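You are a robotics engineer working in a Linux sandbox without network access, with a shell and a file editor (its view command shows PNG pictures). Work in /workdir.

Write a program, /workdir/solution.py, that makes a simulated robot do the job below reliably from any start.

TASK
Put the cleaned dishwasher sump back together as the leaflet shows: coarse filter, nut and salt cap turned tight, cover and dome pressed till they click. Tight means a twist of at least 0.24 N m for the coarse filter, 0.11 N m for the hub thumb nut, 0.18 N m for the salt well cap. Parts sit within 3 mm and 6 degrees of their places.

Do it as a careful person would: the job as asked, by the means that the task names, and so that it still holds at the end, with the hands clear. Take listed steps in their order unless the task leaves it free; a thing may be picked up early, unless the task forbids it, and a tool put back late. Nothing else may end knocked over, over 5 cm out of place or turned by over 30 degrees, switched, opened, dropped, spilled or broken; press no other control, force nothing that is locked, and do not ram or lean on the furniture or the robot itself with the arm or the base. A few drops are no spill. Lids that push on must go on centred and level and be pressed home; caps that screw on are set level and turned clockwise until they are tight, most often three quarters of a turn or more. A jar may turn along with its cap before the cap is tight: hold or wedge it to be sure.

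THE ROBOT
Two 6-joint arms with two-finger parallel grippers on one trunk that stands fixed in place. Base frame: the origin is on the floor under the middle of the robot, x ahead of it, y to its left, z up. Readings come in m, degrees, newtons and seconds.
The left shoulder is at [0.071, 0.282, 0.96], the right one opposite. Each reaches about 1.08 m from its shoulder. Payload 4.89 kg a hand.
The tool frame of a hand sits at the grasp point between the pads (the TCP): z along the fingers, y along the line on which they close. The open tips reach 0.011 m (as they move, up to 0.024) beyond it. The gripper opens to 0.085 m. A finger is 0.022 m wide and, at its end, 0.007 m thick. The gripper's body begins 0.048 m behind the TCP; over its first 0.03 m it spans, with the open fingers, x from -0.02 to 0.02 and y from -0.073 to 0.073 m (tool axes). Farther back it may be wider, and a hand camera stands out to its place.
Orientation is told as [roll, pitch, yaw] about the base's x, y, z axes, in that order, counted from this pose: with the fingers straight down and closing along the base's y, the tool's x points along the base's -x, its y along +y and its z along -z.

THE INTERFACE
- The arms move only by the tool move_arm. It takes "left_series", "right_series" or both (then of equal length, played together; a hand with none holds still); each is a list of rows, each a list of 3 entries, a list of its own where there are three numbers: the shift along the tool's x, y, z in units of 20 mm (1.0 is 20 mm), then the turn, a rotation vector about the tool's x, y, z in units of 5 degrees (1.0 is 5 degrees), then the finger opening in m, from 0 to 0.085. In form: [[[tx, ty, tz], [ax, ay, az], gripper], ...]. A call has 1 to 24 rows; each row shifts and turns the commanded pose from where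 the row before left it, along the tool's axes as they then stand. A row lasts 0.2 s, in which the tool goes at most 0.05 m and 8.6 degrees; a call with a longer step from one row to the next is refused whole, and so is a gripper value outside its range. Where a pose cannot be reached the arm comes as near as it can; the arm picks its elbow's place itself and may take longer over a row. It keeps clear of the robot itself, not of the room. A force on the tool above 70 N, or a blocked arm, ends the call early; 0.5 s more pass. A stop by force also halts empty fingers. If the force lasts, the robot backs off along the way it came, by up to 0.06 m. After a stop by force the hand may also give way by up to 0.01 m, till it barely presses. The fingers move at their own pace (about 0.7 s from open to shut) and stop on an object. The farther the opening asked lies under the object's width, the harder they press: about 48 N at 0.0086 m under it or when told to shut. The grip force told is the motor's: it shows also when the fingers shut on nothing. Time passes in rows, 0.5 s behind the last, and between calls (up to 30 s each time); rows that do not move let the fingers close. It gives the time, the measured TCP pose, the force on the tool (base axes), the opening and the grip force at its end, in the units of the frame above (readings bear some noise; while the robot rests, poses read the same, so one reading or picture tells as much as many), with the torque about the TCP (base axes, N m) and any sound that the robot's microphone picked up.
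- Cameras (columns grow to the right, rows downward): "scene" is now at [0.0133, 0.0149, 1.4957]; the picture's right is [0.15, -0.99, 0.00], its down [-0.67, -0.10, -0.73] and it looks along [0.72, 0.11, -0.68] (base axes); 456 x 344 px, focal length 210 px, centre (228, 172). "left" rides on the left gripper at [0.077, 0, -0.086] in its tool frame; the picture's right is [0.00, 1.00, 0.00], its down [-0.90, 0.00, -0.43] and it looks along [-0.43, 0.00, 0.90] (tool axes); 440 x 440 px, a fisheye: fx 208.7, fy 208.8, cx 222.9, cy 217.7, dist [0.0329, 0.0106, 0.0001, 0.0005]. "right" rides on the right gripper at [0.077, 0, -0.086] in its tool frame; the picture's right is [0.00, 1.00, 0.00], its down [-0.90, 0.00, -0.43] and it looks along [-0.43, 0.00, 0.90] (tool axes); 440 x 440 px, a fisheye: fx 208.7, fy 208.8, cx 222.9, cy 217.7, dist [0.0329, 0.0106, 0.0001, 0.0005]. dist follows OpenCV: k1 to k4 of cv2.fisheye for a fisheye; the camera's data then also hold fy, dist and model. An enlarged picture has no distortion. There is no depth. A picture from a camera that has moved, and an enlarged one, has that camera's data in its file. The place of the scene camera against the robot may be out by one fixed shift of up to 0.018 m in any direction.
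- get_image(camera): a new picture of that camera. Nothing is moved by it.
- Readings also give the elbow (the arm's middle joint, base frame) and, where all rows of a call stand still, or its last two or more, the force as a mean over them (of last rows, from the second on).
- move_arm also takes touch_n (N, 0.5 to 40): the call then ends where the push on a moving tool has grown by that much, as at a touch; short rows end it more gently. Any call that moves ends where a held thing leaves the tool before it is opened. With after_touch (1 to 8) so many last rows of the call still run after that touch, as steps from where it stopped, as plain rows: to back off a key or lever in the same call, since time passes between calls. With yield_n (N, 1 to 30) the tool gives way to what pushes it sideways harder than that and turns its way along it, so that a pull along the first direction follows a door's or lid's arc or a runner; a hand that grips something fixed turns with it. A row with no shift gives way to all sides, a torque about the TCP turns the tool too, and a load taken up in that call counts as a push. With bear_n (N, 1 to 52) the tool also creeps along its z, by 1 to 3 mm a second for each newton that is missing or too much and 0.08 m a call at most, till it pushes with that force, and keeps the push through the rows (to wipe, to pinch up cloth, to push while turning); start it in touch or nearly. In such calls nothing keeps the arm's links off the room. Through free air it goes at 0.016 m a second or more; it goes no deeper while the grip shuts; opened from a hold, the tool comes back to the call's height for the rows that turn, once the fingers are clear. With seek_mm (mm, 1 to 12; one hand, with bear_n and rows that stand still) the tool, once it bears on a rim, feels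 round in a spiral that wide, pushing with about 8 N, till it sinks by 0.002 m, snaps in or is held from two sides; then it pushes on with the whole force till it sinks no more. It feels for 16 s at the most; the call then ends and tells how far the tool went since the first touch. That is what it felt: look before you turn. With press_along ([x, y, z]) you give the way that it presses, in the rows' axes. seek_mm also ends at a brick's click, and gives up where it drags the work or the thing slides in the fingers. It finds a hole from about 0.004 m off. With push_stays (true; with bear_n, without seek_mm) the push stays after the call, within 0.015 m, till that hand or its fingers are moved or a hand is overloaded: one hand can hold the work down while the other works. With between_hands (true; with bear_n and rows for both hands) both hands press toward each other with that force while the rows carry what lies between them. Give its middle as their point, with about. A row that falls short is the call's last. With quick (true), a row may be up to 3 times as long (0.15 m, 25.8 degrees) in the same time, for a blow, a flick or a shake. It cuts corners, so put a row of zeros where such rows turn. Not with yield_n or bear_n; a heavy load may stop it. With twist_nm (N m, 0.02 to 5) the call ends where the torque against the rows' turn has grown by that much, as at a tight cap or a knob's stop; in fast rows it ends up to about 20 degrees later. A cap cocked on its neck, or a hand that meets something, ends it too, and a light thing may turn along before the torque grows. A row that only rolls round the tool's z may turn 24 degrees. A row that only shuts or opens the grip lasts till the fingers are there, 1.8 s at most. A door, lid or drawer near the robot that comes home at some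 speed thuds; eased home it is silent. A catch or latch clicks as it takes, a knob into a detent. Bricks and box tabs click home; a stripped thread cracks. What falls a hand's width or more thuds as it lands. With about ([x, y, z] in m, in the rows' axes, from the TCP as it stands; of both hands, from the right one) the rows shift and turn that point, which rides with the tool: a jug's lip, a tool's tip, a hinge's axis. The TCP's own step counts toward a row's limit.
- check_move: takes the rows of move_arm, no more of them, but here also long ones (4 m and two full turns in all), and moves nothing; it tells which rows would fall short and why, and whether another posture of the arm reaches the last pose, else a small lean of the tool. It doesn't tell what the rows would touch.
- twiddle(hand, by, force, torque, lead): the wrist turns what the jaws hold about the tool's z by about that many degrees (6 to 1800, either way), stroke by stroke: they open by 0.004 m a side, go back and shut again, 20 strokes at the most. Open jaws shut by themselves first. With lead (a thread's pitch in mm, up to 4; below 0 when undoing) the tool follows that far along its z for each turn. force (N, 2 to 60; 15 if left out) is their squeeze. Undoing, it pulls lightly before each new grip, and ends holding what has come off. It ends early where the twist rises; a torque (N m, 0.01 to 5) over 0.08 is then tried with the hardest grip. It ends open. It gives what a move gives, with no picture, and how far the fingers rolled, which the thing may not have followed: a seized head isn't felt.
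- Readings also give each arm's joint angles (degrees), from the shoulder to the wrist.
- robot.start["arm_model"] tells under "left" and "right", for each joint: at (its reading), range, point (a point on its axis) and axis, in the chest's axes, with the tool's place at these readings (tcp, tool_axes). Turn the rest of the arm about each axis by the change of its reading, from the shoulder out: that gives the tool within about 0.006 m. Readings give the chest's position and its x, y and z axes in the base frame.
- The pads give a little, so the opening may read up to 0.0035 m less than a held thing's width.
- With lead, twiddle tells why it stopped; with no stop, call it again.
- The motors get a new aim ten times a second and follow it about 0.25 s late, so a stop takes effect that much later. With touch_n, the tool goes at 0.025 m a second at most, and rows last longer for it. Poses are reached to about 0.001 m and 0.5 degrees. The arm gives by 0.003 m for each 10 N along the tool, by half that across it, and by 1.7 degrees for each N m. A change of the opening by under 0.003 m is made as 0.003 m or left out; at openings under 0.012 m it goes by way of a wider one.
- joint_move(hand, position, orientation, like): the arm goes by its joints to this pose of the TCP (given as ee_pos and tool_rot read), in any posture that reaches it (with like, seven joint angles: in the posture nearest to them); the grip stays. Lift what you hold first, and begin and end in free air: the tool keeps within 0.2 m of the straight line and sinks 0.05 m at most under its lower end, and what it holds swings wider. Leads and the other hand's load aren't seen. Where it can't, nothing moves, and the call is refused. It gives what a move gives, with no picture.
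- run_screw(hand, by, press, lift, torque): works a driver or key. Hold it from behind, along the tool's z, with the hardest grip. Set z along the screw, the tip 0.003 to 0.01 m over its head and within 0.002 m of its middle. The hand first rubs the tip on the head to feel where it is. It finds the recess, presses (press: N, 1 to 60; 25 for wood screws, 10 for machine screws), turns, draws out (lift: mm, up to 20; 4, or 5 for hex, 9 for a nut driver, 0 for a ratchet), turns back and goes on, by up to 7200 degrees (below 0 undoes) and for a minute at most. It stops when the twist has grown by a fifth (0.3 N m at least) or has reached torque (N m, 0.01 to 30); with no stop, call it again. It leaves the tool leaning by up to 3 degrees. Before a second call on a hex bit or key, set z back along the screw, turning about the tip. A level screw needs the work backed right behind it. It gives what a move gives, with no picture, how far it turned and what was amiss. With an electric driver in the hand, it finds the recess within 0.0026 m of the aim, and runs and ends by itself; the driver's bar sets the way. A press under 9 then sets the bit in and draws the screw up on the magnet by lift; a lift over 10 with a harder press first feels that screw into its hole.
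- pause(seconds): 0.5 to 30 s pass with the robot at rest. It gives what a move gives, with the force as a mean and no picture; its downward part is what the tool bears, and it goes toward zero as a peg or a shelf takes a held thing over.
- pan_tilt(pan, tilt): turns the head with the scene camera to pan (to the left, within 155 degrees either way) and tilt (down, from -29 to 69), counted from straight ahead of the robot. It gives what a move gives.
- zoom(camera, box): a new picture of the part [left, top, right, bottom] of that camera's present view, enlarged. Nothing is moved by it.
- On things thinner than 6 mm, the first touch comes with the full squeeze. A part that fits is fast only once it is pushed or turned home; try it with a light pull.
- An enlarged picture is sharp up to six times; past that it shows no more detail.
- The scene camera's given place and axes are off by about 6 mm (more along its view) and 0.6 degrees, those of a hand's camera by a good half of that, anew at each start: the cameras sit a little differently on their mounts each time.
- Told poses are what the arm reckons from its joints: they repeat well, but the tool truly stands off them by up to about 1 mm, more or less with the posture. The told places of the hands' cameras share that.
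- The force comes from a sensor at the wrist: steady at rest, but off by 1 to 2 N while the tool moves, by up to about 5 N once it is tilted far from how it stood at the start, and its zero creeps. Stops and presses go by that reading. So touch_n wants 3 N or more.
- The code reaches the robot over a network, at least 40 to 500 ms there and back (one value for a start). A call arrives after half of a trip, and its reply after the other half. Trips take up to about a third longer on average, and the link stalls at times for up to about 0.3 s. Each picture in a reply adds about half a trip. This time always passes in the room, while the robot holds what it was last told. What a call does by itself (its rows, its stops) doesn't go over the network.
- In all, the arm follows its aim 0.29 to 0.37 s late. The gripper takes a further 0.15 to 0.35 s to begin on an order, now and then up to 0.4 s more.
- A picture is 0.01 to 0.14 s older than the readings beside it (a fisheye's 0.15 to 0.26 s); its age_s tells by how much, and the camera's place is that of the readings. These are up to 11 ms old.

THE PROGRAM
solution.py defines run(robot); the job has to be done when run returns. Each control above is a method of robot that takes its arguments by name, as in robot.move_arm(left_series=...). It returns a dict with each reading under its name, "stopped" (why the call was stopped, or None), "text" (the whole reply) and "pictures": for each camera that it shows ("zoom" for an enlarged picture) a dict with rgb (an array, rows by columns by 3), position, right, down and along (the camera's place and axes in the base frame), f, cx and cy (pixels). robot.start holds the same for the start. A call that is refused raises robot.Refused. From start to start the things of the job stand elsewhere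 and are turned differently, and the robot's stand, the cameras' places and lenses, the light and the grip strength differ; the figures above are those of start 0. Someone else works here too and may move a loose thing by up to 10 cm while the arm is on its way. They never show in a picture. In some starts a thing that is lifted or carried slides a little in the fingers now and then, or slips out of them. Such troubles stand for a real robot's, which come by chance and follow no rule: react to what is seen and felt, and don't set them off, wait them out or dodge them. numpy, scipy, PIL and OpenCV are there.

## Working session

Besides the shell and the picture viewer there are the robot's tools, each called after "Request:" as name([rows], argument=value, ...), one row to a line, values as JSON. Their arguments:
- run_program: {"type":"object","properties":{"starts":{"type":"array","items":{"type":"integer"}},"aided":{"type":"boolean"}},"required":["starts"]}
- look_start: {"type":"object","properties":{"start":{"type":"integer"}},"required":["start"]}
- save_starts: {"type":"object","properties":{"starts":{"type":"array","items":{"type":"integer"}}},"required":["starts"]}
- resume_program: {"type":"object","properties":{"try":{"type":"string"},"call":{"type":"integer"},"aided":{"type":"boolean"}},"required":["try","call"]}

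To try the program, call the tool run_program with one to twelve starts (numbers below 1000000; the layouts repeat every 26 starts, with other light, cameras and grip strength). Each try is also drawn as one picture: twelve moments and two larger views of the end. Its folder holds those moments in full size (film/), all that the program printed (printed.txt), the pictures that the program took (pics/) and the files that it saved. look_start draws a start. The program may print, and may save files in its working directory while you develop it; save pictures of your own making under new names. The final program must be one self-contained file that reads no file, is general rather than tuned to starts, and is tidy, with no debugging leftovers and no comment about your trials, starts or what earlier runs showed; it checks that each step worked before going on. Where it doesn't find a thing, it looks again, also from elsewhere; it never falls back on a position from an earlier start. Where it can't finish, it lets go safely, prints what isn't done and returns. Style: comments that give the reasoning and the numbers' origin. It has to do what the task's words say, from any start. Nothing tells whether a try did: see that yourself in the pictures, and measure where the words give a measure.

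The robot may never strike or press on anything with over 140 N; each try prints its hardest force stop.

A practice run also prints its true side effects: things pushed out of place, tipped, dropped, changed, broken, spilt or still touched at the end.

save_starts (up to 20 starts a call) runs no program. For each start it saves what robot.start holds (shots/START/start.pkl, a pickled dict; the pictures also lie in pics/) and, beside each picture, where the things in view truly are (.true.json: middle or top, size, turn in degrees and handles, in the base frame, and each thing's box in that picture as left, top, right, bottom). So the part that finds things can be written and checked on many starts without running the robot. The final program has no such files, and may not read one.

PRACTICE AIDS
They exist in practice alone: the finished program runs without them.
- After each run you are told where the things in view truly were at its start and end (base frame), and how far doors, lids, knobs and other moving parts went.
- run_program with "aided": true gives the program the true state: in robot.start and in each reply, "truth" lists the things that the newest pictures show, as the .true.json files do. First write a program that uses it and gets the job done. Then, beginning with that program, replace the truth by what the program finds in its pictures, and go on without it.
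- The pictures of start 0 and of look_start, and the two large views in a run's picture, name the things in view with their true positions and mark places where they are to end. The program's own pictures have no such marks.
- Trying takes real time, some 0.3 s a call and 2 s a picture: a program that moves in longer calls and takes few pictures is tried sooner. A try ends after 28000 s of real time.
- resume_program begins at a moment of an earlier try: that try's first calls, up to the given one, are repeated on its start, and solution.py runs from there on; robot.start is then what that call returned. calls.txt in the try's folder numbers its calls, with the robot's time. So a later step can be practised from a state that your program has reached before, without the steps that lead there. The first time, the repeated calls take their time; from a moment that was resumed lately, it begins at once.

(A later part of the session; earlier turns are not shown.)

```bash
cd /workdir; cat src/h_job.py src/i_run.py; cat dev/t_job.py
```

```text
# ----------------------------------------------------------------------- job

STEPS_PER_PART = 16
GRIPS_PER_THREAD = 40


class Job:
    """Takes each part to its seat and fastens it; what is seen after one step decides the next."""

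    def __init__(self, robot):
        self.scene = Scene(robot)

    def prepare(self):
        scene, (right, left) = self.scene, self.scene.arms
        scene.find_board(scene.find_pan() + scene.calibrate(right, 6))
        scene.find_screen()
        if scene.comes_forward(left):
            scene.calibrate(left, 5)
        scene.find_parts()

    def seat_of(self, part):
        return self.scene.pan.pose @ part.seat

    def misfit(self, part):
        """How far the part is beside its seat and above it, and by how many degrees it leans or is turned."""
        seat = self.seat_of(part)
        away = part.centre() - part.centre(seat)
        turned = 0 if part.round else min(abs(wrap(heading(part.pose) - heading(pose))) for pose in seat @ part.spins)
        return np.linalg.norm(away[:2]), away[2], max(tilt(part.pose), turned)

    def install(self, part):
        grasps, reason, fastenings, doubtful = grasps_of(part), None, 0, False
        for _ in range(STEPS_PER_PART):
            try:
                if reason:
                    self.scene.locate_pan()
                self.scene.locate(part)
                reason, (beside, above, degrees) = None, self.misfit(part)
                # A part that is not down stands 4 mm too high or leans, and the seats leave under 2 mm of play sideways.
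                if part.fast and beside < 4.5 * MM and abs(above) < 3 * MM and degrees < 4.5:
                    part.seated = True
                    return
                # Pictures are now and then off by 3 mm, so a near miss is looked at again before anything is undone.
                doubtful = not doubtful and part.fast and beside < 8 * MM and abs(above) < 6 * MM
                if doubtful:
                    continue
                if part.soft:
                    started = beside < 6 * MM and degrees < 35 and above < part.entry
                else:
                    started = (part.click or part.twist) and beside < 4.5 * MM and degrees < 7 and above < part.short + 3 * MM
                # What does not go home in two tries is taken off and set on anew.
                if started and fastenings < 2:
                    fastenings += 1
                    self.screw(part, grasps) if part.twist else self.press(part)
                else:
                    fastenings = 0
                    self.carry(part, self.next_carry(part, grasps))
            except Trouble as trouble:
                reason = trouble
                self.let_go()
        raise Trouble(reason or f"the {part.name} does not stay in its seat")

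    # ---- carrying

    def next_carry(self, part, grasps):
        left = self.scene.arms[1]
        try:
            return plan_carry(self.scene, part, grasps)
        except Trouble:
            if left.calibrated or not self.scene.screen_known or self.scene.over_pan(part.centre()):
                raise
            left.turn_elbow_down()
            return plan_fetch(self.scene, part, left)

    def carry(self, part, carry):
        arm, grasp = carry.arm, carry.start.grasps[carry.index]
        take, leave = carry.start.best_tool(arm, carry.index), carry.end.best_tool(arm, carry.index)
        part.pose = take @ inverse(grasp.tool)      # the same pose but for the part's symmetry
        if carry.end.entry:
            leave = inverse(self.scene.pan.pose) @ leave
            self.scene.locate_seat(part, arm)
            leave = self.scene.pan.pose @ leave
        taken_at, clicks = self.pick(arm, part, grasp, take, carry.start.top), arm.clicks
        try:
            self.put(arm, part, grasp, leave, carry.end)
        except Trouble:
            if self.holds(arm, grasp) and not self.scene.over_pan(part.centre(carry.start.pose)):
                self.put(arm, part, grasp, taken_at, carry.start)
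            raise
        part.fast |= part.click and arm.clicks > clicks

    @staticmethod
    def holds(arm, grasp):
        """Empty fingers go to the opening asked. A rigid part stops them at its width, rubber at half of it."""
        least = 0.3 * grasp.width if arm.held and arm.held.soft else grasp.width - 2.8 * MM
        return arm.held is not None and least < arm.gap < grasp.width + 2.8 * MM and arm.squeeze > 5

    def pick(self, arm, part, grasp, tool, top):
        """Returns the tool pose at which the part was taken."""
        arm.opening = min(grasp.width + 2 * PLAY, 0.085)
        arm.travel(arm.above(tool, top))
        if arm.feel(arm.above(tool, 25 * MM), 4) > 3 * MM:
            raise Trouble(f"something is in the way to the {part.name}")
        if arm.calibrated:
            # Someone may have moved it meanwhile, and this hand's own camera tells best where the fingers must go.
            view = arm.zoom(part.centre(), part.shape.radius + 0.012, rest=2)
            seen = fit(part, part.pose, [view], uncertainty(1, 0.3, 1, 2), others=self.scene.solid_things(part))
            moved = part.centre(seen.pose) - part.centre()
            if seen.quality < 0.7 * FOUND or np.linalg.norm(moved) > 4 * MM:
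                raise Trouble(f"the {part.name} is no longer where it was")
            part.pose, tool = shift(*moved) @ part.pose, shift(*moved) @ tool
        # Rubber is squeezed out of a shallow grip, so there the tips go down as far as they can.
        deeper = MM * part.soft
        if arm.feel(arm.above(tool, 13 * MM), 4) > 2 * MM or arm.feel(raised(tool, -deeper), 4, step=0.003) > 2 * MM + deeper:
            raise Trouble(f"the fingers do not get round the {part.name}")
        arm.set_opening(grasp.width - SQUEEZE)
        arm.held, arm.in_hand = part, inverse(arm.pose) @ part.pose
        # The pan weighs some 20 N, and a part that is caught in it would lift it.
        guarded = top if self.scene.over_pan(part.centre()) else 10 * MM
        if self.holds(arm, grasp) and arm.feel(arm.above(tool, guarded), 7, step=0.004) > 3 * MM and self.holds(arm, grasp):
            part.fast |= part.click
            raise Trouble(f"the {part.name} does not come free")
        if not self.holds(arm, grasp):
            raise Trouble(f"the {part.name} is not in the fingers")
        part.fast = part.loose_fit
        if arm.move(arm.above(tool, top), step=0.012) or not self.holds(arm, grasp):
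            raise Trouble(f"the {part.name} has slipped out of the fingers")
        return tool

    def look_in_hand(self, arm, grasp):
        """Updates how the part sits in the fingers. The pads fix it sideways, but it can slide and swing between them."""
        part, tip = arm.held, np.array([[0, 0, tip_reach(grasp.width) - 3 * MM]])
        pose = arm.pose @ arm.in_hand
        view = arm.zoom(part.centre(pose), min(part.shape.radius + 0.012, 0.11), rest=2)
        pivot, axes = apply(arm.pose, tip)[0], arm.pose[:3, [2, 0, 1]]

        def prior(*spreads):
            to_pivot = np.eye(6)
            to_pivot[:3, 3:] = np.cross(np.eye(3), pivot - pose[:3, 3]).T
            return to_pivot.T @ uncertainty(*spreads, axes) @ to_pivot

        # The pads turn a knurled hub to its nearest flat.
        spins = turn("z", np.zeros(1) if part.round else np.arange(-12, 13, 1.5))
        still = best_fit(part, pose @ spins, [view], prior(0.7, 0.7, 0.7, 0.7))
        along, down = np.meshgrid(np.arange(-12, 13, 3) * MM, np.arange(-3, 13, 3) * MM)
        guesses = [pose]
        for most in (6, 60):
            slides = combine(arm.pose @ shift(*tip[0]), shift(along, 0, down), turn("y", np.arange(-most, most + 1, 6)),
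                             shift(*-tip[0]) @ arm.in_hand, spins[::2])
            guesses += search(part, slides, [view], 3 * MM, keep=2, lean=0.5)
        # One picture tells little of depth, so a big swing has to fit clearly better than a small one.
        slid = max((fit(part, guess, [view], prior(4, 1, 3, 15)) for guess in guesses),
                   key=lambda f: f.quality - angle_between(f.pose[:3, 2], pose[:3, 2]) / 250)
        seen = slid if slid.quality > still.quality + 0.15 else still
        if seen.quality < 0.7 * FOUND:
            raise Trouble(f"the {part.name} is not to be made out in the fingers")
        part.pose, arm.in_hand = seen.pose, inverse(arm.pose) @ seen.pose

    def aim(self, arm, grasp, goal, site):
        """The tool pose that puts the held part at the goal. A round one is spun as suits the arm."""
        part = arm.held
        spins = np.arange(-30, 31, 7.5) if part.round else np.zeros(1)
        if part.round:
            spins = spins + heading(inverse(goal) @ arm.pose @ arm.in_hand)
        tools = goal @ turn("z", spins) @ inverse(arm.in_hand)
        # It is set down by touch and with the fingers shut, so they may end a little higher and closer than planned.
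        costs = site.rate(arm, raised(tools, 2 * MM)[None], [grasp], least=-1.2 * MM)[0] + np.abs(spins - spins.mean()) / 10
        if not np.isfinite(costs.min()):
            raise Trouble(f"the {part.name} has slid too far in the fingers")
        return tools[costs.argmin()]

    def put(self, arm, part, grasp, tool, site):
        goal = tool @ inverse(grasp.tool)
        if not part.round and arm.calibrated:
            # The fingers may have turned it as they shut, and its ends reach far.
            self.look_in_hand(arm, grasp)
            tool = self.aim(arm, grasp, goal, site)
        arm.travel(arm.above(tool, site.top))
        for _ in range(2):
            if not self.holds(arm, grasp):
                raise Trouble(f"the {part.name} has slipped out of the fingers")
            if arm.calibrated:
                self.look_in_hand(arm, grasp)
                tool = self.aim(arm, grasp, goal, site)
                arm.move(arm.sparing(raised(tool, site.top)))
            weight = arm.force[2]
            short, before = self.lower(arm, tool, site), site.entry + 7 * MM
            # A part that bears on a rim is felt in; there may be more rims farther down.
            for _ in range(3 if site.entry and not part.soft else 0):
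                if site.low + 2 * MM < short < before - 2 * MM and self.holds(arm, grasp):
                    arm.rest(3, seek_mm=4, **arm.pressing(8))
                    arm.unload(weight)
                    short, before = self.lower(arm, frame(arm.pose[:3, :3], [*arm.pose[:2, 3], tool[2, 3]]), site), short
            if short < site.low + 2 * MM or not site.entry or not self.holds(arm, grasp):
                break
            if arm.feel(raised(arm.pose, site.top - short), 7, step=0.003) > 3 * MM:
                break   # its thread has caught it
        else:
            raise Trouble(f"the {part.name} does not go into its seat")
        arm.unload(weight)
        arm.held = None
        arm.set_opening(grasp.width + 2 * PLAY)
        if site.entry and not (part.click or part.twist):
            part.pose = goal
        arm.move(arm.above(arm.pose, 10 * MM), step=0.004)
        arm.move(arm.above(tool, site.top), step=0.012)

    @staticmethod
    def lower(arm, tool, site):
        """Goes down till it touches, slowly from where that may happen. Returns the height left."""
        for height in site.entry + np.array([11, 4]) * MM:
            if arm.pose[2, 3] > tool[2, 3] + height + 2 * MM and arm.feel(arm.above(tool, height)) > 2 * MM:
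                break
        else:
            # The arm gives by 1.5 mm before it feels 5 N.
            arm.feel(raised(tool, -6 * MM), step=0.002)
        return arm.pose[2, 3] - tool[2, 3]

    def let_go(self):
        """After trouble: sets down whatever is still held, and lifts the hands clear."""
        for arm in self.scene.arms:
            if arm.held and arm.squeeze > 5 and arm.gap > 2 * MM:
                weight = arm.force[2]
                arm.feel(raised(arm.pose, self.scene.board.pose[2, 3] - arm.pose[2, 3]), 4, step=0.003)
                arm.unload(weight)
            elif arm.held:
                arm.held.lose()
            if arm.held:
                arm.held = None
                arm.set_opening(arm.gap + 2 * PLAY)
            height = self.scene.clutter.pose[2, 3] + 0.11 - arm.pose[2, 3]
            if height > 0 and not arm.parked:
                arm.feel(arm.above(arm.pose, height), 10)

    # ---- fastening

    def press(self, part):
        """Push fits take up to 45 N; the push grows only till the click is heard or the seal is down."""
        _, above, degrees = self.misfit(part)
        height = max(above, 0) + part.shape.radius * math.sin(math.radians(degrees)) + 2 * MM
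        site = Site(self.scene, part, self.seat_of(part), pushes_on(part), entry=height)
        costs = {arm: site.costs[arm].min(1) + [push.cost for push in site.grasps] + 0.5 * arm.parked for arm in site.costs}
        arm = min(costs, key=lambda a: costs[a].min())
        if not np.isfinite(costs[arm].min()):
            raise Trouble(f"no finger reaches the {part.name}")
        index, clicks = costs[arm].argmin(), arm.clicks
        arm.opening, tool = site.grasps[index].width, site.best_tool(arm, index)
        arm.travel(raised(tool, site.top))
        if abs(self.lower(arm, tool, site)) < height + 3 * MM:
            for newtons in (15, 28, 40, 52):
                if arm.clicks == clicks and (part.click or arm.pose[2, 3] > tool[2, 3] + MM):
                    arm.rest(8, **arm.pressing(newtons))
        part.fast |= arm.pose[2, 3] < tool[2, 3] + 2 * MM if part.soft else arm.clicks > clicks
        arm.move(raised(tool, site.top), step=0.01)
        part.pose = self.seat_of(part)

    def best_stroke(self, part, grasps):
        """Arm, grasp, first spin and arc (degrees) for turning the part clockwise in long strokes."""
        grasps = [grasp for grasp in grasps if grasp.tool[2, 2] < -0.7]
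        site = Site(self.scene, part, self.seat_of(part), grasps, entry=part.short)
        count, strokes = len(part.spins), []
        for arm, costs in site.costs.items():
            for length in range(2, count * 2 // 3):
                worst = np.max([np.roll(costs, i, 1) for i in range(length + 1)], 0)
                total = worst + np.array([grasp.cost for grasp in grasps])[:, None] + 16 / length + 0.2 * arm.parked
                index, first = np.unravel_index(total.argmin(), total.shape)
                strokes.append((total.min(), arm, grasps[index], first * 360 / count, length * 360 / count))
        cost, *stroke = min(strokes, key=lambda s: s[0])
        if not np.isfinite(cost):
            raise Trouble(f"no hand can turn the {part.name}")
        return (*stroke, site.top)

    def screw(self, part, grasps):
        """Turns the part about its own axis: in long strokes till it is snug, then in small steps till it is tight.

        The wrist's zero wanders with the pose, so the twist is measured against the open hand in the same place.
        """
        arm, grasp, first, arc, top = self.best_stroke(part, grasps)
        wanted = 1.25 * part.twist + 0.05   # the reading scatters by 0.03 N m
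        height, turned, snug, squeeze = max(self.misfit(part)[1], 0), 0.0, False, SQUEEZE
        # On its thread the part is centred, so that it tells where the axis is.
        seat = shift(*(part.centre() - part.centre(self.seat_of(part)))[:2]) @ self.seat_of(part)

        def tool_at(spin, above):
            return seat @ shift(z=above) @ turn("z", first - spin) @ grasp.tool

        def progress():
            return (first - heading(inverse(seat) @ arm.pose @ inverse(grasp.tool)) + 30) % 360 - 30

        def twist():
            lever = arm.pose[:3, 3] - seat[:3, 3]
            return arm.torque[2] + np.cross(lever, arm.force)[2]

        arm.opening = grasp.width + 2 * PLAY
        arm.travel(raised(tool_at(0, 0), top))
        if arm.feel(tool_at(0, height + 15 * MM), 4) > 2 * MM or arm.feel(tool_at(0, height), 4) > 2 * MM:
            raise Trouble(f"the fingers do not get round the {part.name}")
        for _ in range(GRIPS_PER_THREAD):
            if progress() > arc - 10:
                arm.follow(tool_at(np.linspace(progress(), 0, math.ceil(progress() / 7.5) + 1)[1:], height), rest=1)
            begun = progress()
            arm.settle(tool_at(begun, height))
            arm.rest(2)
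            free, weight, loads = twist(), arm.force[2], [-np.inf]
            arm.set_opening(grasp.width - squeeze)
            if abs(arm.gap - grasp.width) > 2.8 * MM:
                raise Trouble(f"the {part.name} is not in the fingers")
            gripped = arm.pose[2, 3]
            if snug:
                while min(loads[-2:]) < free + wanted and len(loads) < 11 and progress() < arc:
                    arm.follow([tool_at(progress() + 2.5, arm.pose[2, 3] - tool_at(0, 0)[2, 3])], rest=3)
                    loads.append(twist())
            else:
                spins = np.linspace(begun, arc, math.ceil((arc - begun) / (8 if height > 4 * MM else 5)) + 1)[1:]
                snug = bool(arm.follow(tool_at(spins, height), rest=1, twist_nm=0.15, **arm.pressing(4)))
            turned += progress() - begun
            arm.unload(weight)
            height = max(height + arm.pose[2, 3] - gripped, 0)
            arm.set_opening(grasp.width + 2 * PLAY)
            if len(loads) > 1:
                part.fast = min(loads[-2:]) - twist() > wanted
                snug = loads[-1] - twist() > 0.5 * part.twist
            # A light grip slips before a thread strips, so it is made harder only where it has slipped too soon.
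            if len(loads) > 10:
                squeeze = min(squeeze + 1.5 * MM, 2 * SQUEEZE)
            if part.fast or turned > 3600:
                break
        arm.move(raised(arm.pose, top), step=0.01)
        part.pose = raised(seat, height)


def run(robot):
    job = Job(robot)
    try:
        job.prepare()
        for part in job.scene.parts:
            job.install(part)
    except Trouble as trouble:
        # Later parts cover earlier ones, so it does not go on past a part that is missing.
        print(f"Stopped: {trouble}. Not done:", ", ".join(part.name for part in job.scene.parts if not part.seated))
    with suppress(Trouble):
        job.let_go()
        for arm in job.scene.arms:
            job.scene.park(arm)
def wrapm(cls,name,post=None,pre=None):
    f=getattr(cls,name)
    def g(self,*a,**k):
        old=TAG[0]; TAG[0]=name+':'+next((x.name for x in a if isinstance(x,Part)),old.split(':')[-1])
        if pre: pre(self,*a,**k)
        try: r=f(self,*a,**k)
        finally: TAG[0]=old
        if post: post(self,r,*a,**k)
        return r
    setattr(cls,name,g)
def terr(part):
    t=true_of(part)
    return '' if t is None or part.pose is None else f" truth-err {(part.centre()-t['centre'])*1e3} ttilt {t['tilt']}"
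FITS=[]
_fit=fit
def fit(thing,*a,**k):
    r=_fit(thing,*a,**k); FITS.append((thing.name,round(float(r.quality),2))); return r
def fq():
    r=[q for _,q in FITS][-14:]; FITS.clear(); return r
def gdesc(g):
    z=g.tool[:3,2]; return f"pitch {angle_between(z,-UP):.0f} w{g.width*1e3:.0f} c{g.cost:.1f} tipz {(g.tool[:3,3]+z*tip_reach(g.width))[2]*1e3:.1f}"
def mis(p):
    b,a,d=JOB[0].misfit(p); return f"beside {b*1e3:.1f} above {a*1e3:.1f} deg {d:.1f}"
JOB=[None]
wrapm(Scene,'calibrate',lambda s,r,arm,n:say(arm.side,'mount',offset(np.eye(4),arm.mount)*1e3,'pan',pp(s.pan.pose),'bias',offset(np.eye(4),arm.bias)*1e3))
wrapm(Scene,'find_screen',lambda s,r:say('screen',pp(inverse(s.board.pose)@s.screen.pose)))
wrapm(Scene,'find_parts',lambda s,r:[say('  found',p.name,pp(p.pose),terr(p)) for p in s.parts+[s.holder]])
wrapm(Scene,'survey')
wrapm(Scene,'locate_pan',lambda s,r:say('  pan',pp(s.pan.pose),fq()[-3:],panerr(s)),lambda *a:fq())
wrapm(Scene,'inspect',lambda s,r,p:say('inspect',p.name,r,pp(p.pose),terr(p),mis(p) if s.over_pan(p.centre()) else '',fq()),lambda *a:fq())
def panerr(s):
    t=TRUTH.get('sump pan'); return '' if not t else f"truth {np.array(t['centre'])*1e3} {t.get('yaw')}"
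_cand=Scene.candidates
def _cd(self,part,views,around,hx,hy,step,odd=False,on_pan=False):
    t=time.process_time(); r=_cand(self,part,views,around,hx,hy,step,odd,on_pan)
    if on_pan and hx>0.05: say('   cands',part.name,odd,hx,f'{time.process_time()-t:.0f}s',[(np.round(part.centre(f.pose)*1e3).tolist(),round(float(tilt(f.pose))),round(float(f.quality),2)) for f in sorted(r,key=lambda f:-f.quality)[:3]],true_of(part) and (true_of(part)['centre'],true_of(part)['tilt']))
    return r
Scene.candidates=_cd
wrapm(Job,'install',None,lambda s,p:say('=====',p.name))
wrapm(Job,'carry',None,lambda s,p,c:say('carry',c.arm.side,f'{c.cost:.1f}',gdesc(c.start.grasps[c.index]),'seat' if c.end.entry else pp(c.end.pose)))
wrapm(Job,'pick',lambda s,r,arm,p,g,t,top:say('  picked, corrected by',(r[:3,3]-t[:3,3])*1e3,'gap',arm.gap,arm.squeeze,fq()),lambda *a:fq())
wrapm(Job,'look_in_hand',lambda s,r,arm,g:say('  in hand',(arm.in_hand[:3,3]-inverse(g.tool)[:3,3])*1e3,np.degrees(offset(inverse(g.tool),arm.in_hand)[3:]),terr(arm.held),fq()),lambda *a:fq())
wrapm(Job,'put'); wrapm(Job,'let_go')
wrapm(Scene,'locate_seat',lambda s,r,p,a:say('  seat',a.side,offset(PB[0],s.pan.pose)[[0,1,5]]*[1e3,1e3,57.3],max(fq(),default=0),panerr(s)),lambda s,*a:(fq(),PB.__setitem__(0,s.pan.pose)))
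PB=[0]
wrapm(Job,'press',lambda s,r,p:say('pressed',p.fast))
wrapm(Job,'screw',lambda s,r,p,g:say('screwed',p.fast))
wrapm(Job,'best_stroke',lambda s,r,p,g:say('stroke',r[0].side,gdesc(r[1]),r[2:4]))
_lower=Job.lower
def _lw(arm,tool,site):
    r=_lower(arm,tool,site); say(f'  lowered, short {r*1e3:.1f} F',arm.force); return r
Job.lower=staticmethod(_lw)
MAXT[0]=16; MAXT[1]=5400; CAP[:]=[3600,2300,5400]
_run=run; _ji=Job.__init__
def _j(self,robot): _ji(self,robot); JOB[0]=self
Job.__init__=_j
def run(robot):
    try: _run(Spy(robot)); say('ALL DONE' if all(p.seated for p in JOB[0].scene.parts) else 'STOPPED')
    except Exception: say(traceback.format_exc()); _print('FAILED')
    finally: dump(JOB[0].scene)
```

```bash
cd /workdir; cat src/b_models.py; cat tools/lib.py; grep -v '^ *$' runs/033_start14/printed.txt | cut -c1-220 | tail -30
```

```text
# -------------------------------------------------------------------- models
# All sizes come from fitting these shapes to enlarged pictures taken from
# several sides; they are good to about 0.2 mm. A model's origin is under its
# middle, on the face that it stands on.

DECK = 60.0
PUMP, FILTER, SALT = (-85.2, -47.1), (-18.1, -47.1), (95.1, -50.2)
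HUB, FLOAT, FEED = (-0.1, 45.0), (100.1, 60.1), (-126.3, 86.1)


def make_pan(rim=1.0, spacing=4):
    shape = Shape(spacing)
    shape.box(-148.7, 148.7, -108.6, 108.6, 0, 65.5, top=0.7 * rim)
    shape.box(-146.2, 146.2, -106.1, 106.1, DECK, 65.5, top=0.7 * rim, foot=0.3 * rim, cut=True)
    shape.box(-125.1, 24.9, -92.2, -2.0, 35.5, DECK, top=1.0, foot=0.3, cut=True)
    shape.tube(15.6, 35.5, 39.8, at=PUMP, side=0, foot=0).hole(13.4, 26, 39.8, at=PUMP)
    shape.hole(26.5, 8, 35.5, at=FILTER)
    shape.tube(23.2, DECK, 80.1, bore=19.1, at=SALT, side=0, foot=0)
    shape.tube(13.8, DECK, 90.1, at=HUB, foot=0).tube(7.9, 90.1, 127.3, at=HUB, bevel=1.4)
    shape.tube(18.4, DECK, 63.9, bore=16.5, at=FLOAT, side=0, foot=0).tube(3.9, DECK, 83.1, at=FLOAT, foot=0)
    shape.tube(14.0, DECK, 78, at=FEED, side=0, foot=0).hole(11.0, DECK - 3, 78, at=FEED, foot=0)
    shape.box(-100, 100, 108, 134, 0, 45)   # somewhere here the drain stub stands out
    return Thing("sump pan", shape, colour="grey", core=apply(grid(0.12, 0.08, 0.08), np.array([[0, 0, 0.05]]))[:, 0])


def make_holder():
    """The wooden ring on the board in which the feed pipe may stand."""
    return Thing("holder", Shape(spacing=2).tube(14, 0, 13, bore=11), colour="wood",
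                 core=np.r_[ring_of_points(12.5, 13), ring_of_points(3, 0, 4)])


def make_board():
    shape = Shape(spacing=15).box(-205, 205, -400, 400, -9, 0, top=1.0)
    core = np.array([[x, y, 0] for x in (-185, 0, 185) for y in (-380, -250, 250, 380)]) * MM
    return Thing("board", shape, colour="wood", core=core)


@dataclass
class Grip:
    """Where a part may be held: two opposite faces, or a round wall, between heights z0 and z1 (mm)."""
    width: float
    z0: float
    z1: float
    at: tuple = (0, 0)
    spins: tuple = (0,)     # directions of the fingers that differ despite the part's symmetry


class Part(Thing):
    """A loose part, with its seat in the pan's frame and the way it is fastened there."""

    def __init__(self, name, colour, shape, core, grips, seat, entry, symmetry=24, lying=90,
                 reversible=False, short=0, click=False, twist=0, soft=False):
        super().__init__(name, shape, colour=colour, core=core)
        self.grips = grips
        self.seat = shift(*np.array(seat) * MM)
        self.entry = entry * MM         # how far above its seat it first meets something
        self.spins = turn("z", np.arange(symmetry) * 360 / symmetry)
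        self.round = symmetry > 2
        self.tall = bool(shape.high[2] > 50 * MM)   # as likely to lie as to stand
        self.lying = lying              # its tilt when it lies on its side
        self.reversible = reversible    # the same either way up
        self.short = short * MM         # it is let go this far above its seat: on its thread, its catch or for the fingers
        self.click, self.twist, self.soft = click, twist, soft
        self.loose_fit = not (click or twist or soft)   # it only needs setting down
        self.fast = self.loose_fit
        self.seated = False
        self.last_seen = None           # where to look first while its pose is unknown

    def lose(self):
        if self.pose is not None:
            self.pose, self.last_seen = None, self.centre()


def make_parts():
    """The parts in the order of the leaflet's steps."""
    def lid(radius, height):
        shape = Shape().tube(radius, 0, height, top=0.6, bevel=1)
        return shape.circle(radius - 2.5, 0, 1.0, outward=0, upward=-1)   # its hollow shows from below only

    valve = Shape(spacing=1.7).tube(9.6, 0, 2.5, top=0, side=0).tube(11.4, 2.5, 6.8, top=0.7, side=1, foot=0.2)
    valve.tube(5.3, 6.8, 21.2, side=1, foot=0.2)

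    sieve = Shape(spacing=4).box(-79, 79, -49, 49, 6, 10, top=1.0).box(-73, 73, -43, 43, 0, 6)
    sieve.hole(27.2, -1, 10, at=(32, 0), foot=0).box(-25.2, -14.6, -15.4, 15.4, 10, 24.2, top=0.7, side=0.5)

    fine = Shape().tube(24.9, 0, 5, bore=22.3, top=0).tube(24.5, 5, 54.3, bore=23, top=0, side=0.3, foot=0)
    fine.tube(25.5, 54.3, 66.3, bore=23)

    # The grip fin may stand at any angle, so it is a plain drum without edges.
    coarse = Shape().tube(20.1, 0, 5.9, side=1, foot=1).tube(19.4, 5.9, 49.7, top=0, foot=0, side=1)
    coarse.tube(26, 49.7, 57.7, side=1, foot=1).tube(19, 57.7, 69.7, top=0, side=0, foot=0)

    spray = Shape(spacing=3).tube(20, 0, 15, bore=9, side=0, foot=0.2)
    for end in (1, -1):
        for x0, x1, half in ((15, 55, 14), (55, 113, 12.5)):
            spray.box(*sorted((end * x0, end * x1)), -half, half, 0, 11)
        for side in (1, -1):
            spray.line((end * 24, side * 13.9, 10.9), (end * 100, side * 10.4, 10.9), 0.6, (0, side, 0))
        spray.line((end * 112.6, -5, 10.9), (end * 112.6, 5, 10.9), 0.6, (end, 0, 0))

    def along_x(xs, y, z):
        return np.array([[x, side * y, z] for x in xs for side in (1, -1)]) * MM

    return [
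        Part("check valve", "red", valve, np.r_[ring_of_points(8, 4), ring_of_points(2, 17, 4)],
             [Grip(11.2, 9, 21), Grip(22.8, 2.5, 6.8)], (*PUMP, 26), entry=14, lying=114, short=3),
        Part("pump cover", "white", lid(19.6, 15.5), np.r_[ring_of_points(15, 14), ring_of_points(4, 14, 4)],
             [Grip(39.2, 3, 14.5)], (*PUMP, 36.3), entry=10, short=2, click=True),
        Part("sump sieve", "steel", sieve, along_x((-70, -45, -5, 70), 40, 9),
             [Grip(10.6, 11, 24, (-20, 0), (90, 270)), Grip(30.8, 11, 24, (-20, 0), (0, 180))],
             (FILTER[0] - 32, FILTER[1], DECK - 6), entry=6, symmetry=1, lying=None),
        Part("fine filter", "white", fine, ring_of_points(24.2, 65, 12), [Grip(51, 52, 66)],
             (*FILTER, 8), entry=56),
        Part("coarse filter", "dark", coarse, np.r_[ring_of_points(24.3, 56), ring_of_points(12, 3, 4)],
             [Grip(52.4, 49.7, 57.7)], (*FILTER, 24.2), entry=50, lying=83, twist=0.24, short=4.5),
        Part("feed pipe", "grey", Shape().tube(8.9, 0, 19, top=0).tube(12, 19, 70.2, side=1).hole(6.1, 20, 70.2, foot=0),
             np.r_[ring_of_points(9, 69), ring_of_points(4, 50, 4)], [Grip(24, 52, 70)],
             (*FEED, DECK), entry=18),
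        # The seal is soft, so it is taken by its wall; the inner finger stays above the neck.
        Part("salt seal", "dark", Shape().tube(28.9, 0, 8, bore=25.1), ring_of_points(27, 6, 12),
             [Grip(6.4, 0, 8, (0, 25.8), (0, 180))], (*SALT, DECK), entry=23, reversible=True, short=22, soft=True),
        Part("float", "orange", Shape().tube(15, 0, 15.7, bore=5.9), ring_of_points(11, 14), [Grip(30, 4, 15.7)],
             (*FLOAT, DECK), entry=23, reversible=True),
        Part("salt well cap", "green", lid(29, 19), ring_of_points(20, 17), [Grip(57.6, 3, 18)],
             (*SALT, 68), entry=16, twist=0.18, short=6.5),
        Part("float dome", "white", lid(22.3, 29.3), np.r_[ring_of_points(18, 27), ring_of_points(4, 27, 4)],
             [Grip(44.6, 13, 27.5)], (*FLOAT, DECK), entry=23, short=3, click=True),
        Part("bearing ring", "yellow", Shape(spacing=2).tube(16, 0, 8.1, bore=9.6), ring_of_points(13, 7),
             [Grip(32, 0, 8.1)], (*HUB, 90.1), entry=37, reversible=True),
        Part("spray arm", "steel", spray, along_x((-95, -60, -15, 15, 60, 95), 5, 10),
             [Grip(40, 2, 15, spins=(0, 12, 24, 156, 168))], (*HUB, 98.2), entry=29, symmetry=2, lying=None),
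        Part("hub thumb nut", "blue", lid(16, 18), ring_of_points(10, 16), [Grip(31.5, 3, 17)],
             (*HUB, 115), entry=13, twist=0.11, short=12.3),
    ]


TABLE_TOP = 0.74    # first guess for the search; the pan's fit then gives the board's true height
BOARD_TOP = TABLE_TOP + 9 * MM


def make_room(board):
    """The furniture round the board, measured against the middle of the board's top."""
    def block(name, *limits):
        return Thing(name, Shape().box(*limits), board)

    return [block("table", -225, 500, -900, 650, -700, -9), block("leaflet", 245, 450, -300, 350, -9, 260),
            block("wall", -2000, 1000, 850, 1000, -800, 2000), block("rack", -2000, -1230, 600, 900, -800, 480)]


def make_trunk():
    """The robot's plate, mast and head, and the room in which its shoulders turn."""
    shape = Shape(spacing=100).box(-200, 250, -600, 600, 0, 830).box(-140, -30, -60, 60, 0, 1650)
    shape.box(-200, 80, -130, 130, 1420, 1650).tube(200, 0, 1030, at=(60, 420)).tube(200, 0, 1030, at=(60, -420))
    return Thing("trunk", shape, np.eye(4))


def make_screen():
    """The wall screen over the left elbow. Its origin is the lower front corner of its white face.

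    The left forearm tends to hide its lower edge, so it is measured by its slanted front edge alone.
    """
    shape = Shape(spacing=6).box(-17, 917, -33, -3, -19, 620).box(-17, 917, -55, -15, -32, 620)
    shape.line((0, 0, 30), (0, 0, 300), 1.0, (0, 1, 0))
    return Thing("screen", shape, colour="white", core=np.array([[9, 0, z] for z in range(60, 300, 30)]) * MM)


# Where to look for it, seen from the board: it leans 20 degrees toward the robot.
SCREEN_NEAR = shift(-0.561, 0.398, 0.628) @ turn("z", 156) @ turn("x", -20)
import pickle,sys,time,glob,json
exec(''.join(open(f).read() for f in sorted(glob.glob('/workdir/src/[a-z]_*.py'))))
np.set_printoptions(precision=2,suppress=True,linewidth=170)
class FakeRobot:
    def __init__(s,start): s.start=pickle.load(open(f'/workdir/shots/{start%26}/start.pkl','rb'))
def load(run,start=None):
    start=int(run.split('start')[1]) if start is None else start
    L=pickle.load(open(f'/workdir/runs/{run}/log.pkl','rb'))
    sc=Scene(FakeRobot(start)); arms={a.side:a for a in sc.arms}
    V=[]; files=sorted(glob.glob(f'/workdir/runs/{run}/pics/*_zoom.png'),key=lambda f:int(f.split('/')[-1].split('_')[0]))
    for d in L['views']:
        a=arms[d['side']]; a.pose,a.gap,a.bias=d['pose'],d['gap'],d.get('bias',np.eye(4))
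        if 'rgb' not in d['picture']: d['picture']['rgb']=cv2.imread(files[len(V)])[:,:,::-1].copy()
        v=View(d['picture'],a); v.d=d; V.append(v)
    return L,sc,V
def draw(view,items,scale=1.0,tag=''):
    im=view.rgb[:,:,::-1].astype(float); im=np.clip((im/np.percentile(im,99.5))**0.8*255,0,255).astype(np.uint8).copy()
    im=cv2.resize(im,None,fx=scale,fy=scale,interpolation=cv2.INTER_CUBIC if scale>1 else cv2.INTER_AREA)
    for thing,pose in items:
        if pose is None: continue
        eye=view.camera[:3,3]; p,t,w=thing.shape.outline(apply(inverse(pose),eye[None])); p=apply(pose,p[0]); ok=w[0]>0
        ok[ok]=~hidden(p[ok],eye,[Thing('',thing.shape,pose)])
        for u,v in (view.project(p[ok])+0.5)*scale-0.5:
            if abs(u)<5000 and abs(v)<5000: cv2.circle(im,(int(u*16),int(v*16)),10,(0,0,255),-1,cv2.LINE_AA,4)
    cv2.putText(im,str(tag),(5,18),0,0.55,(0,255,255),2)
    return im
def mont(T,cols,name='a'):
    h=max(t.shape[0] for t in T); w=max(t.shape[1] for t in T)
    T=[cv2.copyMakeBorder(t,0,h-t.shape[0],0,w-t.shape[1],0) for t in T]
    while len(T)%cols: T.append(T[0]*0)
    cv2.imwrite(f'/workdir/view/{name}.png',np.vstack([np.hstack(T[i:i+cols]) for i in range(0,len(T),cols)]))
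def pp(p): return f"{p[:3,3]*1e3} yaw {heading(p):.2f} tilt {tilt(p):.2f}"
TN={'spray arm':'short spray arm'}
def prep(run):
    L,sc,V=load(run)
    for a in sc.arms: a.mount=L['mounts'][a.side]; a.cast=L['casts'][a.side]; a.calibrated=True
    sc.pan.pose=L['pan']; sc.screen.pose=L['board']@SCREEN_NEAR; sc.set_board(shift(*L['board'][:2,3],L['pan'][2,3])@turn('z',heading(L['board'])))
    return L,sc,V
RUNS=['015_start26','015_start31','015_start36','015_start37','020_start38']
Stopped: the pump cover does not stay in its seat. Not done: pump cover, sump sieve, fine filter, coarse filter, feed pipe, salt seal, float, salt well cap, float dome, bearing ring, spray arm, hub thumb nut
```

```bash
cd /workdir; cut -c1-230 runs/033_start14/trace.txt | sed -n 1,110p
```

```text
[17 49s v8 c13] right mount [-2.89 -3.57 -0.89 -1.16 -1.64  3.14] pan [863.61 -60.66 749.97] yaw -178.7 tilt 0.0 bias [0. 0. 0. 0. 0. 0.]
[23 73s v11 c26] screen [-560.95  400.75  628.  ] yaw 156.0 tilt 20.0
[38 108s v17 c137]   found check valve [974.06 194.43 749.98] yaw 7.5 tilt 0.0 
[38 108s v17 c137]   found pump cover [821.67 118.47 750.05] yaw 2.4 tilt 0.0 
[38 108s v17 c137]   found sump sieve [784.42 245.03 749.87] yaw -90.0 tilt 0.1 
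[38 108s v17 c137]   found fine filter [646.2  213.91 749.95] yaw 5.3 tilt 0.1 
[38 108s v17 c137]   found coarse filter [1000.4   153.42  770.65] yaw -122.9 tilt 83.6 
[38 108s v17 c137]   found feed pipe [ 888.37 -288.57  750.02] yaw 7.2 tilt 0.0 
[38 108s v17 c137]   found salt seal [ 954.19 -326.59  749.82] yaw 171.4 tilt 0.0 
[38 108s v17 c137]   found float [ 633.62 -418.1   749.95] yaw 10.2 tilt 0.0 
[38 108s v17 c137]   found salt well cap [ 839.37 -354.89  749.97] yaw -8.5 tilt 0.0 
[38 108s v17 c137]   found float dome [ 682.05 -278.68  751.42] yaw -4.2 tilt 4.1 
[38 108s v17 c137]   found bearing ring [ 847.75 -424.32  748.24] yaw -146.7 tilt 28.2 
[38 108s v17 c137]   found spray arm [669.67 -20.5  749.95] yaw 90.2 tilt 0.0 
[38 108s v17 c137]   found hub thumb nut [ 741.11 -402.17  750.05] yaw -3.4 tilt 0.0 
[38 108s v17 c137]   found holder [ 860.27 -234.82  749.77] yaw -14.1 tilt 0.0 
[38 108s v17 c137] ===== check valve
[42 146s v19 c140] inspect check valve True [974.43 194.73 749.96] yaw 7.5 tilt 0.0   [0.77, 0.76, 0.77, 0.76]
[42 146s v19 c149] TROUBLE no grasp brings the check valve to its seat
[83 227s v19 c152] carry left 2.0 pitch 9 w11 c0.9 tipz 11.3 [ 744.28 -245.25  749.98] yaw 0.0 tilt 0.0
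[90 246s v19 c152]   picked, corrected by [0. 0. 0.] gap 0.0115 25.5 []
[94 259s v19 c152]   lowered, short -0.5 F [-0.1 -0.5  1.3]
[102 280s v21 c156] inspect check valve True [ 744.6  -245.59  749.78] yaw -14.7 tilt 0.0   [0.77, 0.77, 0.77, 0.78]
[102 280s v21 c157] carry right 3.4 pitch 24 w11 c2.4 tipz 17.5 seat
[106 294s v23 c158]   seat right [-0.32  0.13  0.04] 0.81 
[116 318s v24 c158]   picked, corrected by [ 0.02 -0.05  0.1 ] gap 0.0113 24.5 [0.78]
[119 323s v25 c160]   in hand [-0.25 -1.61  0.22] [ 0.31  0.24 -0.42]  [0.62, 0.65, 0.62, 0.63, 0.72, 0.73]
[123 333s v25 c160]   lowered, short 2.3 F [ 1.   0.3 -2.3]
[130 347s v27 c163] inspect check valve True [947.92 -12.12 778.77] yaw 16.4 tilt 4.7  beside 0.3 above 2.8 deg 4.7 [0.74, 0.56, 0.76, 0.57]
[134 357s v29 c165] inspect check valve True [948.24 -12.14 779.45] yaw 16.4 tilt 5.0  beside 0.5 above 3.4 deg 5.0 [0.75, 0.51, 0.76, 0.55]
[134 357s v29 c166] carry right 4.2 pitch 24 w11 c3.1 tipz 18.4 seat
[138 366s v31 c167]   seat right [ 0.43 -0.22  0.03] 0.79 
[147 385s v32 c167] TROUBLE the check valve is not in the fingers
[151 393s v33 c168]   pan [863.73 -60.75 749.97] yaw -178.6 tilt 0.0 [0.6, 0.64, 0.46] 
[157 405s v36 c171]    cands check valve False 0.13 3s [([948.0, -12.0, 789.0], 1, 0.75), ([949.0, -11.0, 787.0], 0, 0.68), ([949.0, -11.0, 787.0], 0, 0.68)] None
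[161 414s v38 c174] inspect check valve True [948.06 -11.42 778.68] yaw 2.4 tilt 2.2  beside 0.7 above 2.7 deg 2.2 [0.77, 0.54, 0.77, 0.54]
[161 414s v38 c174] ===== pump cover
[165 425s v40 c179] inspect pump cover True [821.49 118.35 750.09] yaw 6.8 tilt 0.0   [0.75, 0.74, 0.73, 0.74, 0.4, 0.34, 0.38, 0.38, 0.39, 0.32, 0.37, 0.33, 0.39, 0.33]
[165 425s v40 c179] carry right 2.1 pitch 24 w39 c1.7 tipz 8.4 seat
[169 438s v42 c180]   seat right [ 0.03 -0.02 -0.07] 0.82 
[178 460s v43 c180]   picked, corrected by [-0.36 -0.08  0.  ] gap 0.0389 22.1 [0.81]
[181 464s v44 c182]   in hand [ 0.01 -0.86 -0.39] [ 0.08 -0.55  0.  ]  [0.6, 0.59, 0.59, 0.55, 0.57, 0.55]
[185 474s v44 c182]   lowered, short 1.0 F [0.6 0.6 0.3]
[192 487s v46 c186] inspect pump cover True [947.8  -11.54 786.88] yaw 13.8 tilt 0.0  beside 0.2 above 0.6 deg 0.0 [0.72, 0.14, 0.16, 0.12, 0.24, 0.19, 0.15, 0.15, 0.34, 0.29, 0.32, 0.33, 0.31, 0.32]
[192 487s v46 c186] TROUBLE no finger reaches the pump cover
[194 495s v47 c187]   pan [863.75 -60.77 749.97] yaw -178.7 tilt 0.0 [0.41, 0.65, 0.49] 
[198 503s v49 c190] inspect pump cover True [947.95 -11.43 787.79] yaw 13.8 tilt 0.1  beside 0.3 above 1.5 deg 0.1 [0.79, 0.74, 0.79, 0.74]
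[198 503s v49 c190] TROUBLE no finger reaches the pump cover
[200 509s v50 c191]   pan [863.75 -60.77 749.97] yaw -178.7 tilt 0.0 [0.5, 0.52, 0.43] 
[204 517s v52 c195] inspect pump cover True [947.86 -11.3  787.01] yaw 16.9 tilt 0.0  beside 0.4 above 0.7 deg 0.0 [0.22, 0.19, 0.18, 0.18, 0.19, 0.22, 0.23, 0.2, 0.34, 0.34, 0.29, 0.34, 0.33, 0.24]
[204 517s v52 c196] carry right 1.8 pitch 24 w39 c1.4 tipz 6.6 seat
[208 528s v54 c196]   seat right [-0.12  0.25  0.02] 0.8 
[217 548s v55 c196]   picked, corrected by [-0.02 -0.23  0.09] gap 0.0389 22.9 [0.8]
[220 552s v56 c198]   in hand [ 0.46 -0.69 -0.48] [ 0.15 -0.53  0.19]  [0.59, 0.6, 0.59, 0.54, 0.59, 0.44]
[224 561s v56 c198]   lowered, short 0.5 F [-0.1  0.7  0.5]
[231 575s v58 c203] inspect pump cover True [947.32 -11.67 786.94] yaw 0.3 tilt 0.0  beside 0.5 above 0.7 deg 0.0 [0.73, 0.43, 0.27, 0.2, 0.13, 0.13, 0.16, 0.15, 0.35, 0.31, 0.31, 0.34, 0.29, 0.25]
[231 575s v58 c203] TROUBLE no finger reaches the pump cover
[233 583s v59 c203]   pan [863.63 -60.52 749.97] yaw -178.6 tilt 0.0 [0.62, 0.65, 0.48] 
[237 591s v61 c206] inspect pump cover True [947.19 -11.79 788.01] yaw -0.1 tilt 0.1  beside 0.6 above 1.7 deg 0.1 [0.78, 0.73, 0.77, 0.73]
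[237 591s v61 c206] TROUBLE no finger reaches the pump cover
[239 597s v62 c207]   pan [863.63 -60.52 749.97] yaw -178.6 tilt 0.0 [0.45, 0.52, 0.41] 
[243 604s v64 c212] inspect pump cover True [947.36 -11.84 786.74] yaw -0.9 tilt 0.0  beside 0.5 above 0.5 deg 0.0 [0.23, 0.23, 0.18, 0.17, 0.13, 0.1, 0.19, 0.16, 0.33, 0.33, 0.32, 0.32, 0.23, 0.21]
[243 604s v64 c212] carry right 1.9 pitch 24 w39 c1.4 tipz 6.6 seat
[247 616s v66 c213]   seat right [-0.03 -0.07  0.  ] 0.8 
[256 636s v67 c213]   picked, corrected by [0.44 0.26 0.25] gap 0.0389 23.4 [0.81]
[259 640s v68 c214]   in hand [ 0.14 -0.85  0.01] [ 0.28 -0.39 -0.25]  [0.57, 0.59, 0.61, 0.5, 0.6, 0.43]
[263 649s v68 c215]   lowered, short 1.0 F [-0.1  0.3 -0.1]
[270 662s v70 c219] inspect pump cover True [947.62 -11.39 786.92] yaw -0.9 tilt 0.0  beside 0.1 above 0.7 deg 0.0 [0.71, 0.4, 0.16, 0.14, 0.19, 0.15, 0.17, 0.18, 0.31, 0.37, 0.33, 0.28, 0.32, 0.34]
[270 662s v70 c219] TROUBLE no finger reaches the pump cover
[272 670s v71 c220]   pan [863.6  -60.59 749.97] yaw -178.6 tilt 0.0 [0.45, 0.51, 0.4] 
[276 677s v73 c225] inspect pump cover True [947.58 -11.21 787.04] yaw 4.3 tilt 0.0  beside 0.3 above 0.8 deg 0.0 [0.14, 0.16, 0.23, 0.21, 0.17, 0.15, 0.18, 0.16, 0.31, 0.31, 0.32, 0.31, 0.3, 0.24]
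[276 677s v73 c225] TROUBLE no finger reaches the pump cover
[278 685s v74 c225]   pan [863.6  -60.59 749.97] yaw -178.6 tilt 0.0 [0.5, 0.5, 0.48] 
[282 693s v76 c230] inspect pump cover True [947.45 -11.23 788.04] yaw 4.3 tilt 0.0  beside 0.3 above 1.8 deg 0.0 [0.16, 0.16, 0.16, 0.18, 0.24, 0.18, 0.24, 0.19, 0.38, 0.32, 0.31, 0.3, 0.3, 0.21]
[282 693s v76 c231] carry right 1.7 pitch 24 w39 c1.4 tipz 6.6 seat
[286 705s v78 c232]   seat right [ 0.15  0.21 -0.01] 0.78 
[296 728s v79 c232]   picked, corrected by [-0.4  -0.31 -0.11] gap 0.0389 23.1 [0.79]
[299 731s v80 c233]   in hand [-0.36 -0.86 -0.51] [0.22 0.12 0.  ]  [0.55, 0.56, 0.54, 0.53, 0.54, 0.4]
[303 740s v80 c233]   lowered, short 3.0 F [-0.2  0.3 -1.7]
[310 753s v82 c238] inspect pump cover True [947.84 -11.43 786.88] yaw -0.0 tilt 0.0  beside 0.1 above 0.6 deg 0.0 [0.73, 0.57, 0.73, 0.21, 0.16, 0.19, 0.18, 0.14, 0.44, 0.37, 0.38, 0.39, 0.41, 0.31]
[310 753s v82 c238] TROUBLE no finger reaches the pump cover
[312 761s v83 c238]   pan [863.74 -60.39 749.97] yaw -178.6 tilt 0.0 [0.49, 0.63, 0.48] 
[316 769s v85 c241] inspect pump cover True [947.6  -11.66 788.  ] yaw -3.6 tilt 0.1  beside 0.4 above 1.7 deg 0.1 [0.76, 0.72, 0.76, 0.72]
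[316 769s v85 c241] TROUBLE no finger reaches the pump cover
[318 775s v86 c242]   pan [863.74 -60.39 749.97] yaw -178.6 tilt 0.0 [0.51, 0.52, 0.43] 
[322 783s v88 c247] inspect pump cover True [947.63 -11.39 786.89] yaw -3.6 tilt 0.0  beside 0.2 above 0.6 deg 0.0 [0.24, 0.18, 0.17, 0.17, 0.18, 0.14, 0.14, 0.12, 0.33, 0.36, 0.35, 0.36, 0.28, 0.29]
[322 783s v88 c248] carry right 1.9 pitch 24 w39 c1.4 tipz 6.6 seat
[326 794s v90 c248]   seat right [-0.35 -0.29  0.04] 0.82 
[335 814s v91 c248]   picked, corrected by [ 0.36 -0.18  0.21] gap 0.0384 18.6 [0.84]
[338 818s v92 c250]   in hand [-0.1  -0.98 -0.03] [ 0.27 -0.18 -0.03]  [0.58, 0.6, 0.58, 0.51, 0.58, 0.44]
[342 827s v92 c250]   lowered, short 0.6 F [-0.1 -0.3  0. ]
[349 842s v94 c254] inspect pump cover True [947.25 -10.92 786.83] yaw 16.4 tilt 0.0  beside 0.6 above 0.6 deg 0.0 [0.75, 0.73, 0.37, 0.28, 0.26, 0.22, 0.17, 0.15, 0.41, 0.32, 0.34, 0.27, 0.29, 0.17]
[349 842s v94 c255] TROUBLE no finger reaches the pump cover
[351 850s v95 c255]   pan [863.39 -60.68 749.97] yaw -178.6 tilt 0.0 [0.6, 0.65, 0.5] 
[355 857s v97 c260] inspect pump cover True [947.46 -11.08 786.97] yaw -2.1 tilt 0.0  beside 0.4 above 0.7 deg 0.0 [0.4, 0.25, 0.14, 0.15, 0.2, 0.16, 0.18, 0.14, 0.34, 0.34, 0.31, 0.29, 0.26, 0.24]
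[355 857s v97 c260] TROUBLE no finger reaches the pump cover
[357 865s v98 c261]   pan [863.39 -60.68 749.97] yaw -178.6 tilt 0.0 [0.47, 0.47, 0.42] 
[361 873s v100 c266] inspect pump cover True [947.31 -11.22 787.11] yaw 4.5 tilt 0.0  beside 0.3 above 0.8 deg 0.0 [0.45, 0.28, 0.23, 0.22, 0.23, 0.21, 0.15, 0.16, 0.33, 0.28, 0.3, 0.28, 0.27, 0.23]
[361 873s v100 c266] carry right 1.8 pitch 24 w39 c1.4 tipz 6.6 seat
[365 885s v102 c267]   seat right [-0.03  0.16 -0.06] 0.82 
[374 905s v103 c267]   picked, corrected by [ 0.02 -0.17  0.06] gap 0.0389 18.8 [0.79]
[377 909s v104 c268]   in hand [-1.33 -0.94 -1.  ] [-0.23 -0.53 -0.15]  [0.58, 0.56, 0.55, 0.52, 0.54, 0.6]
[381 918s v104 c268]   lowered, short 1.1 F [ 0.4  0.8 -0.4]
[384 924s v104 c268] TROUBLE the pump cover does not stay in its seat
[385 929s v104 c268] STOPPED
```

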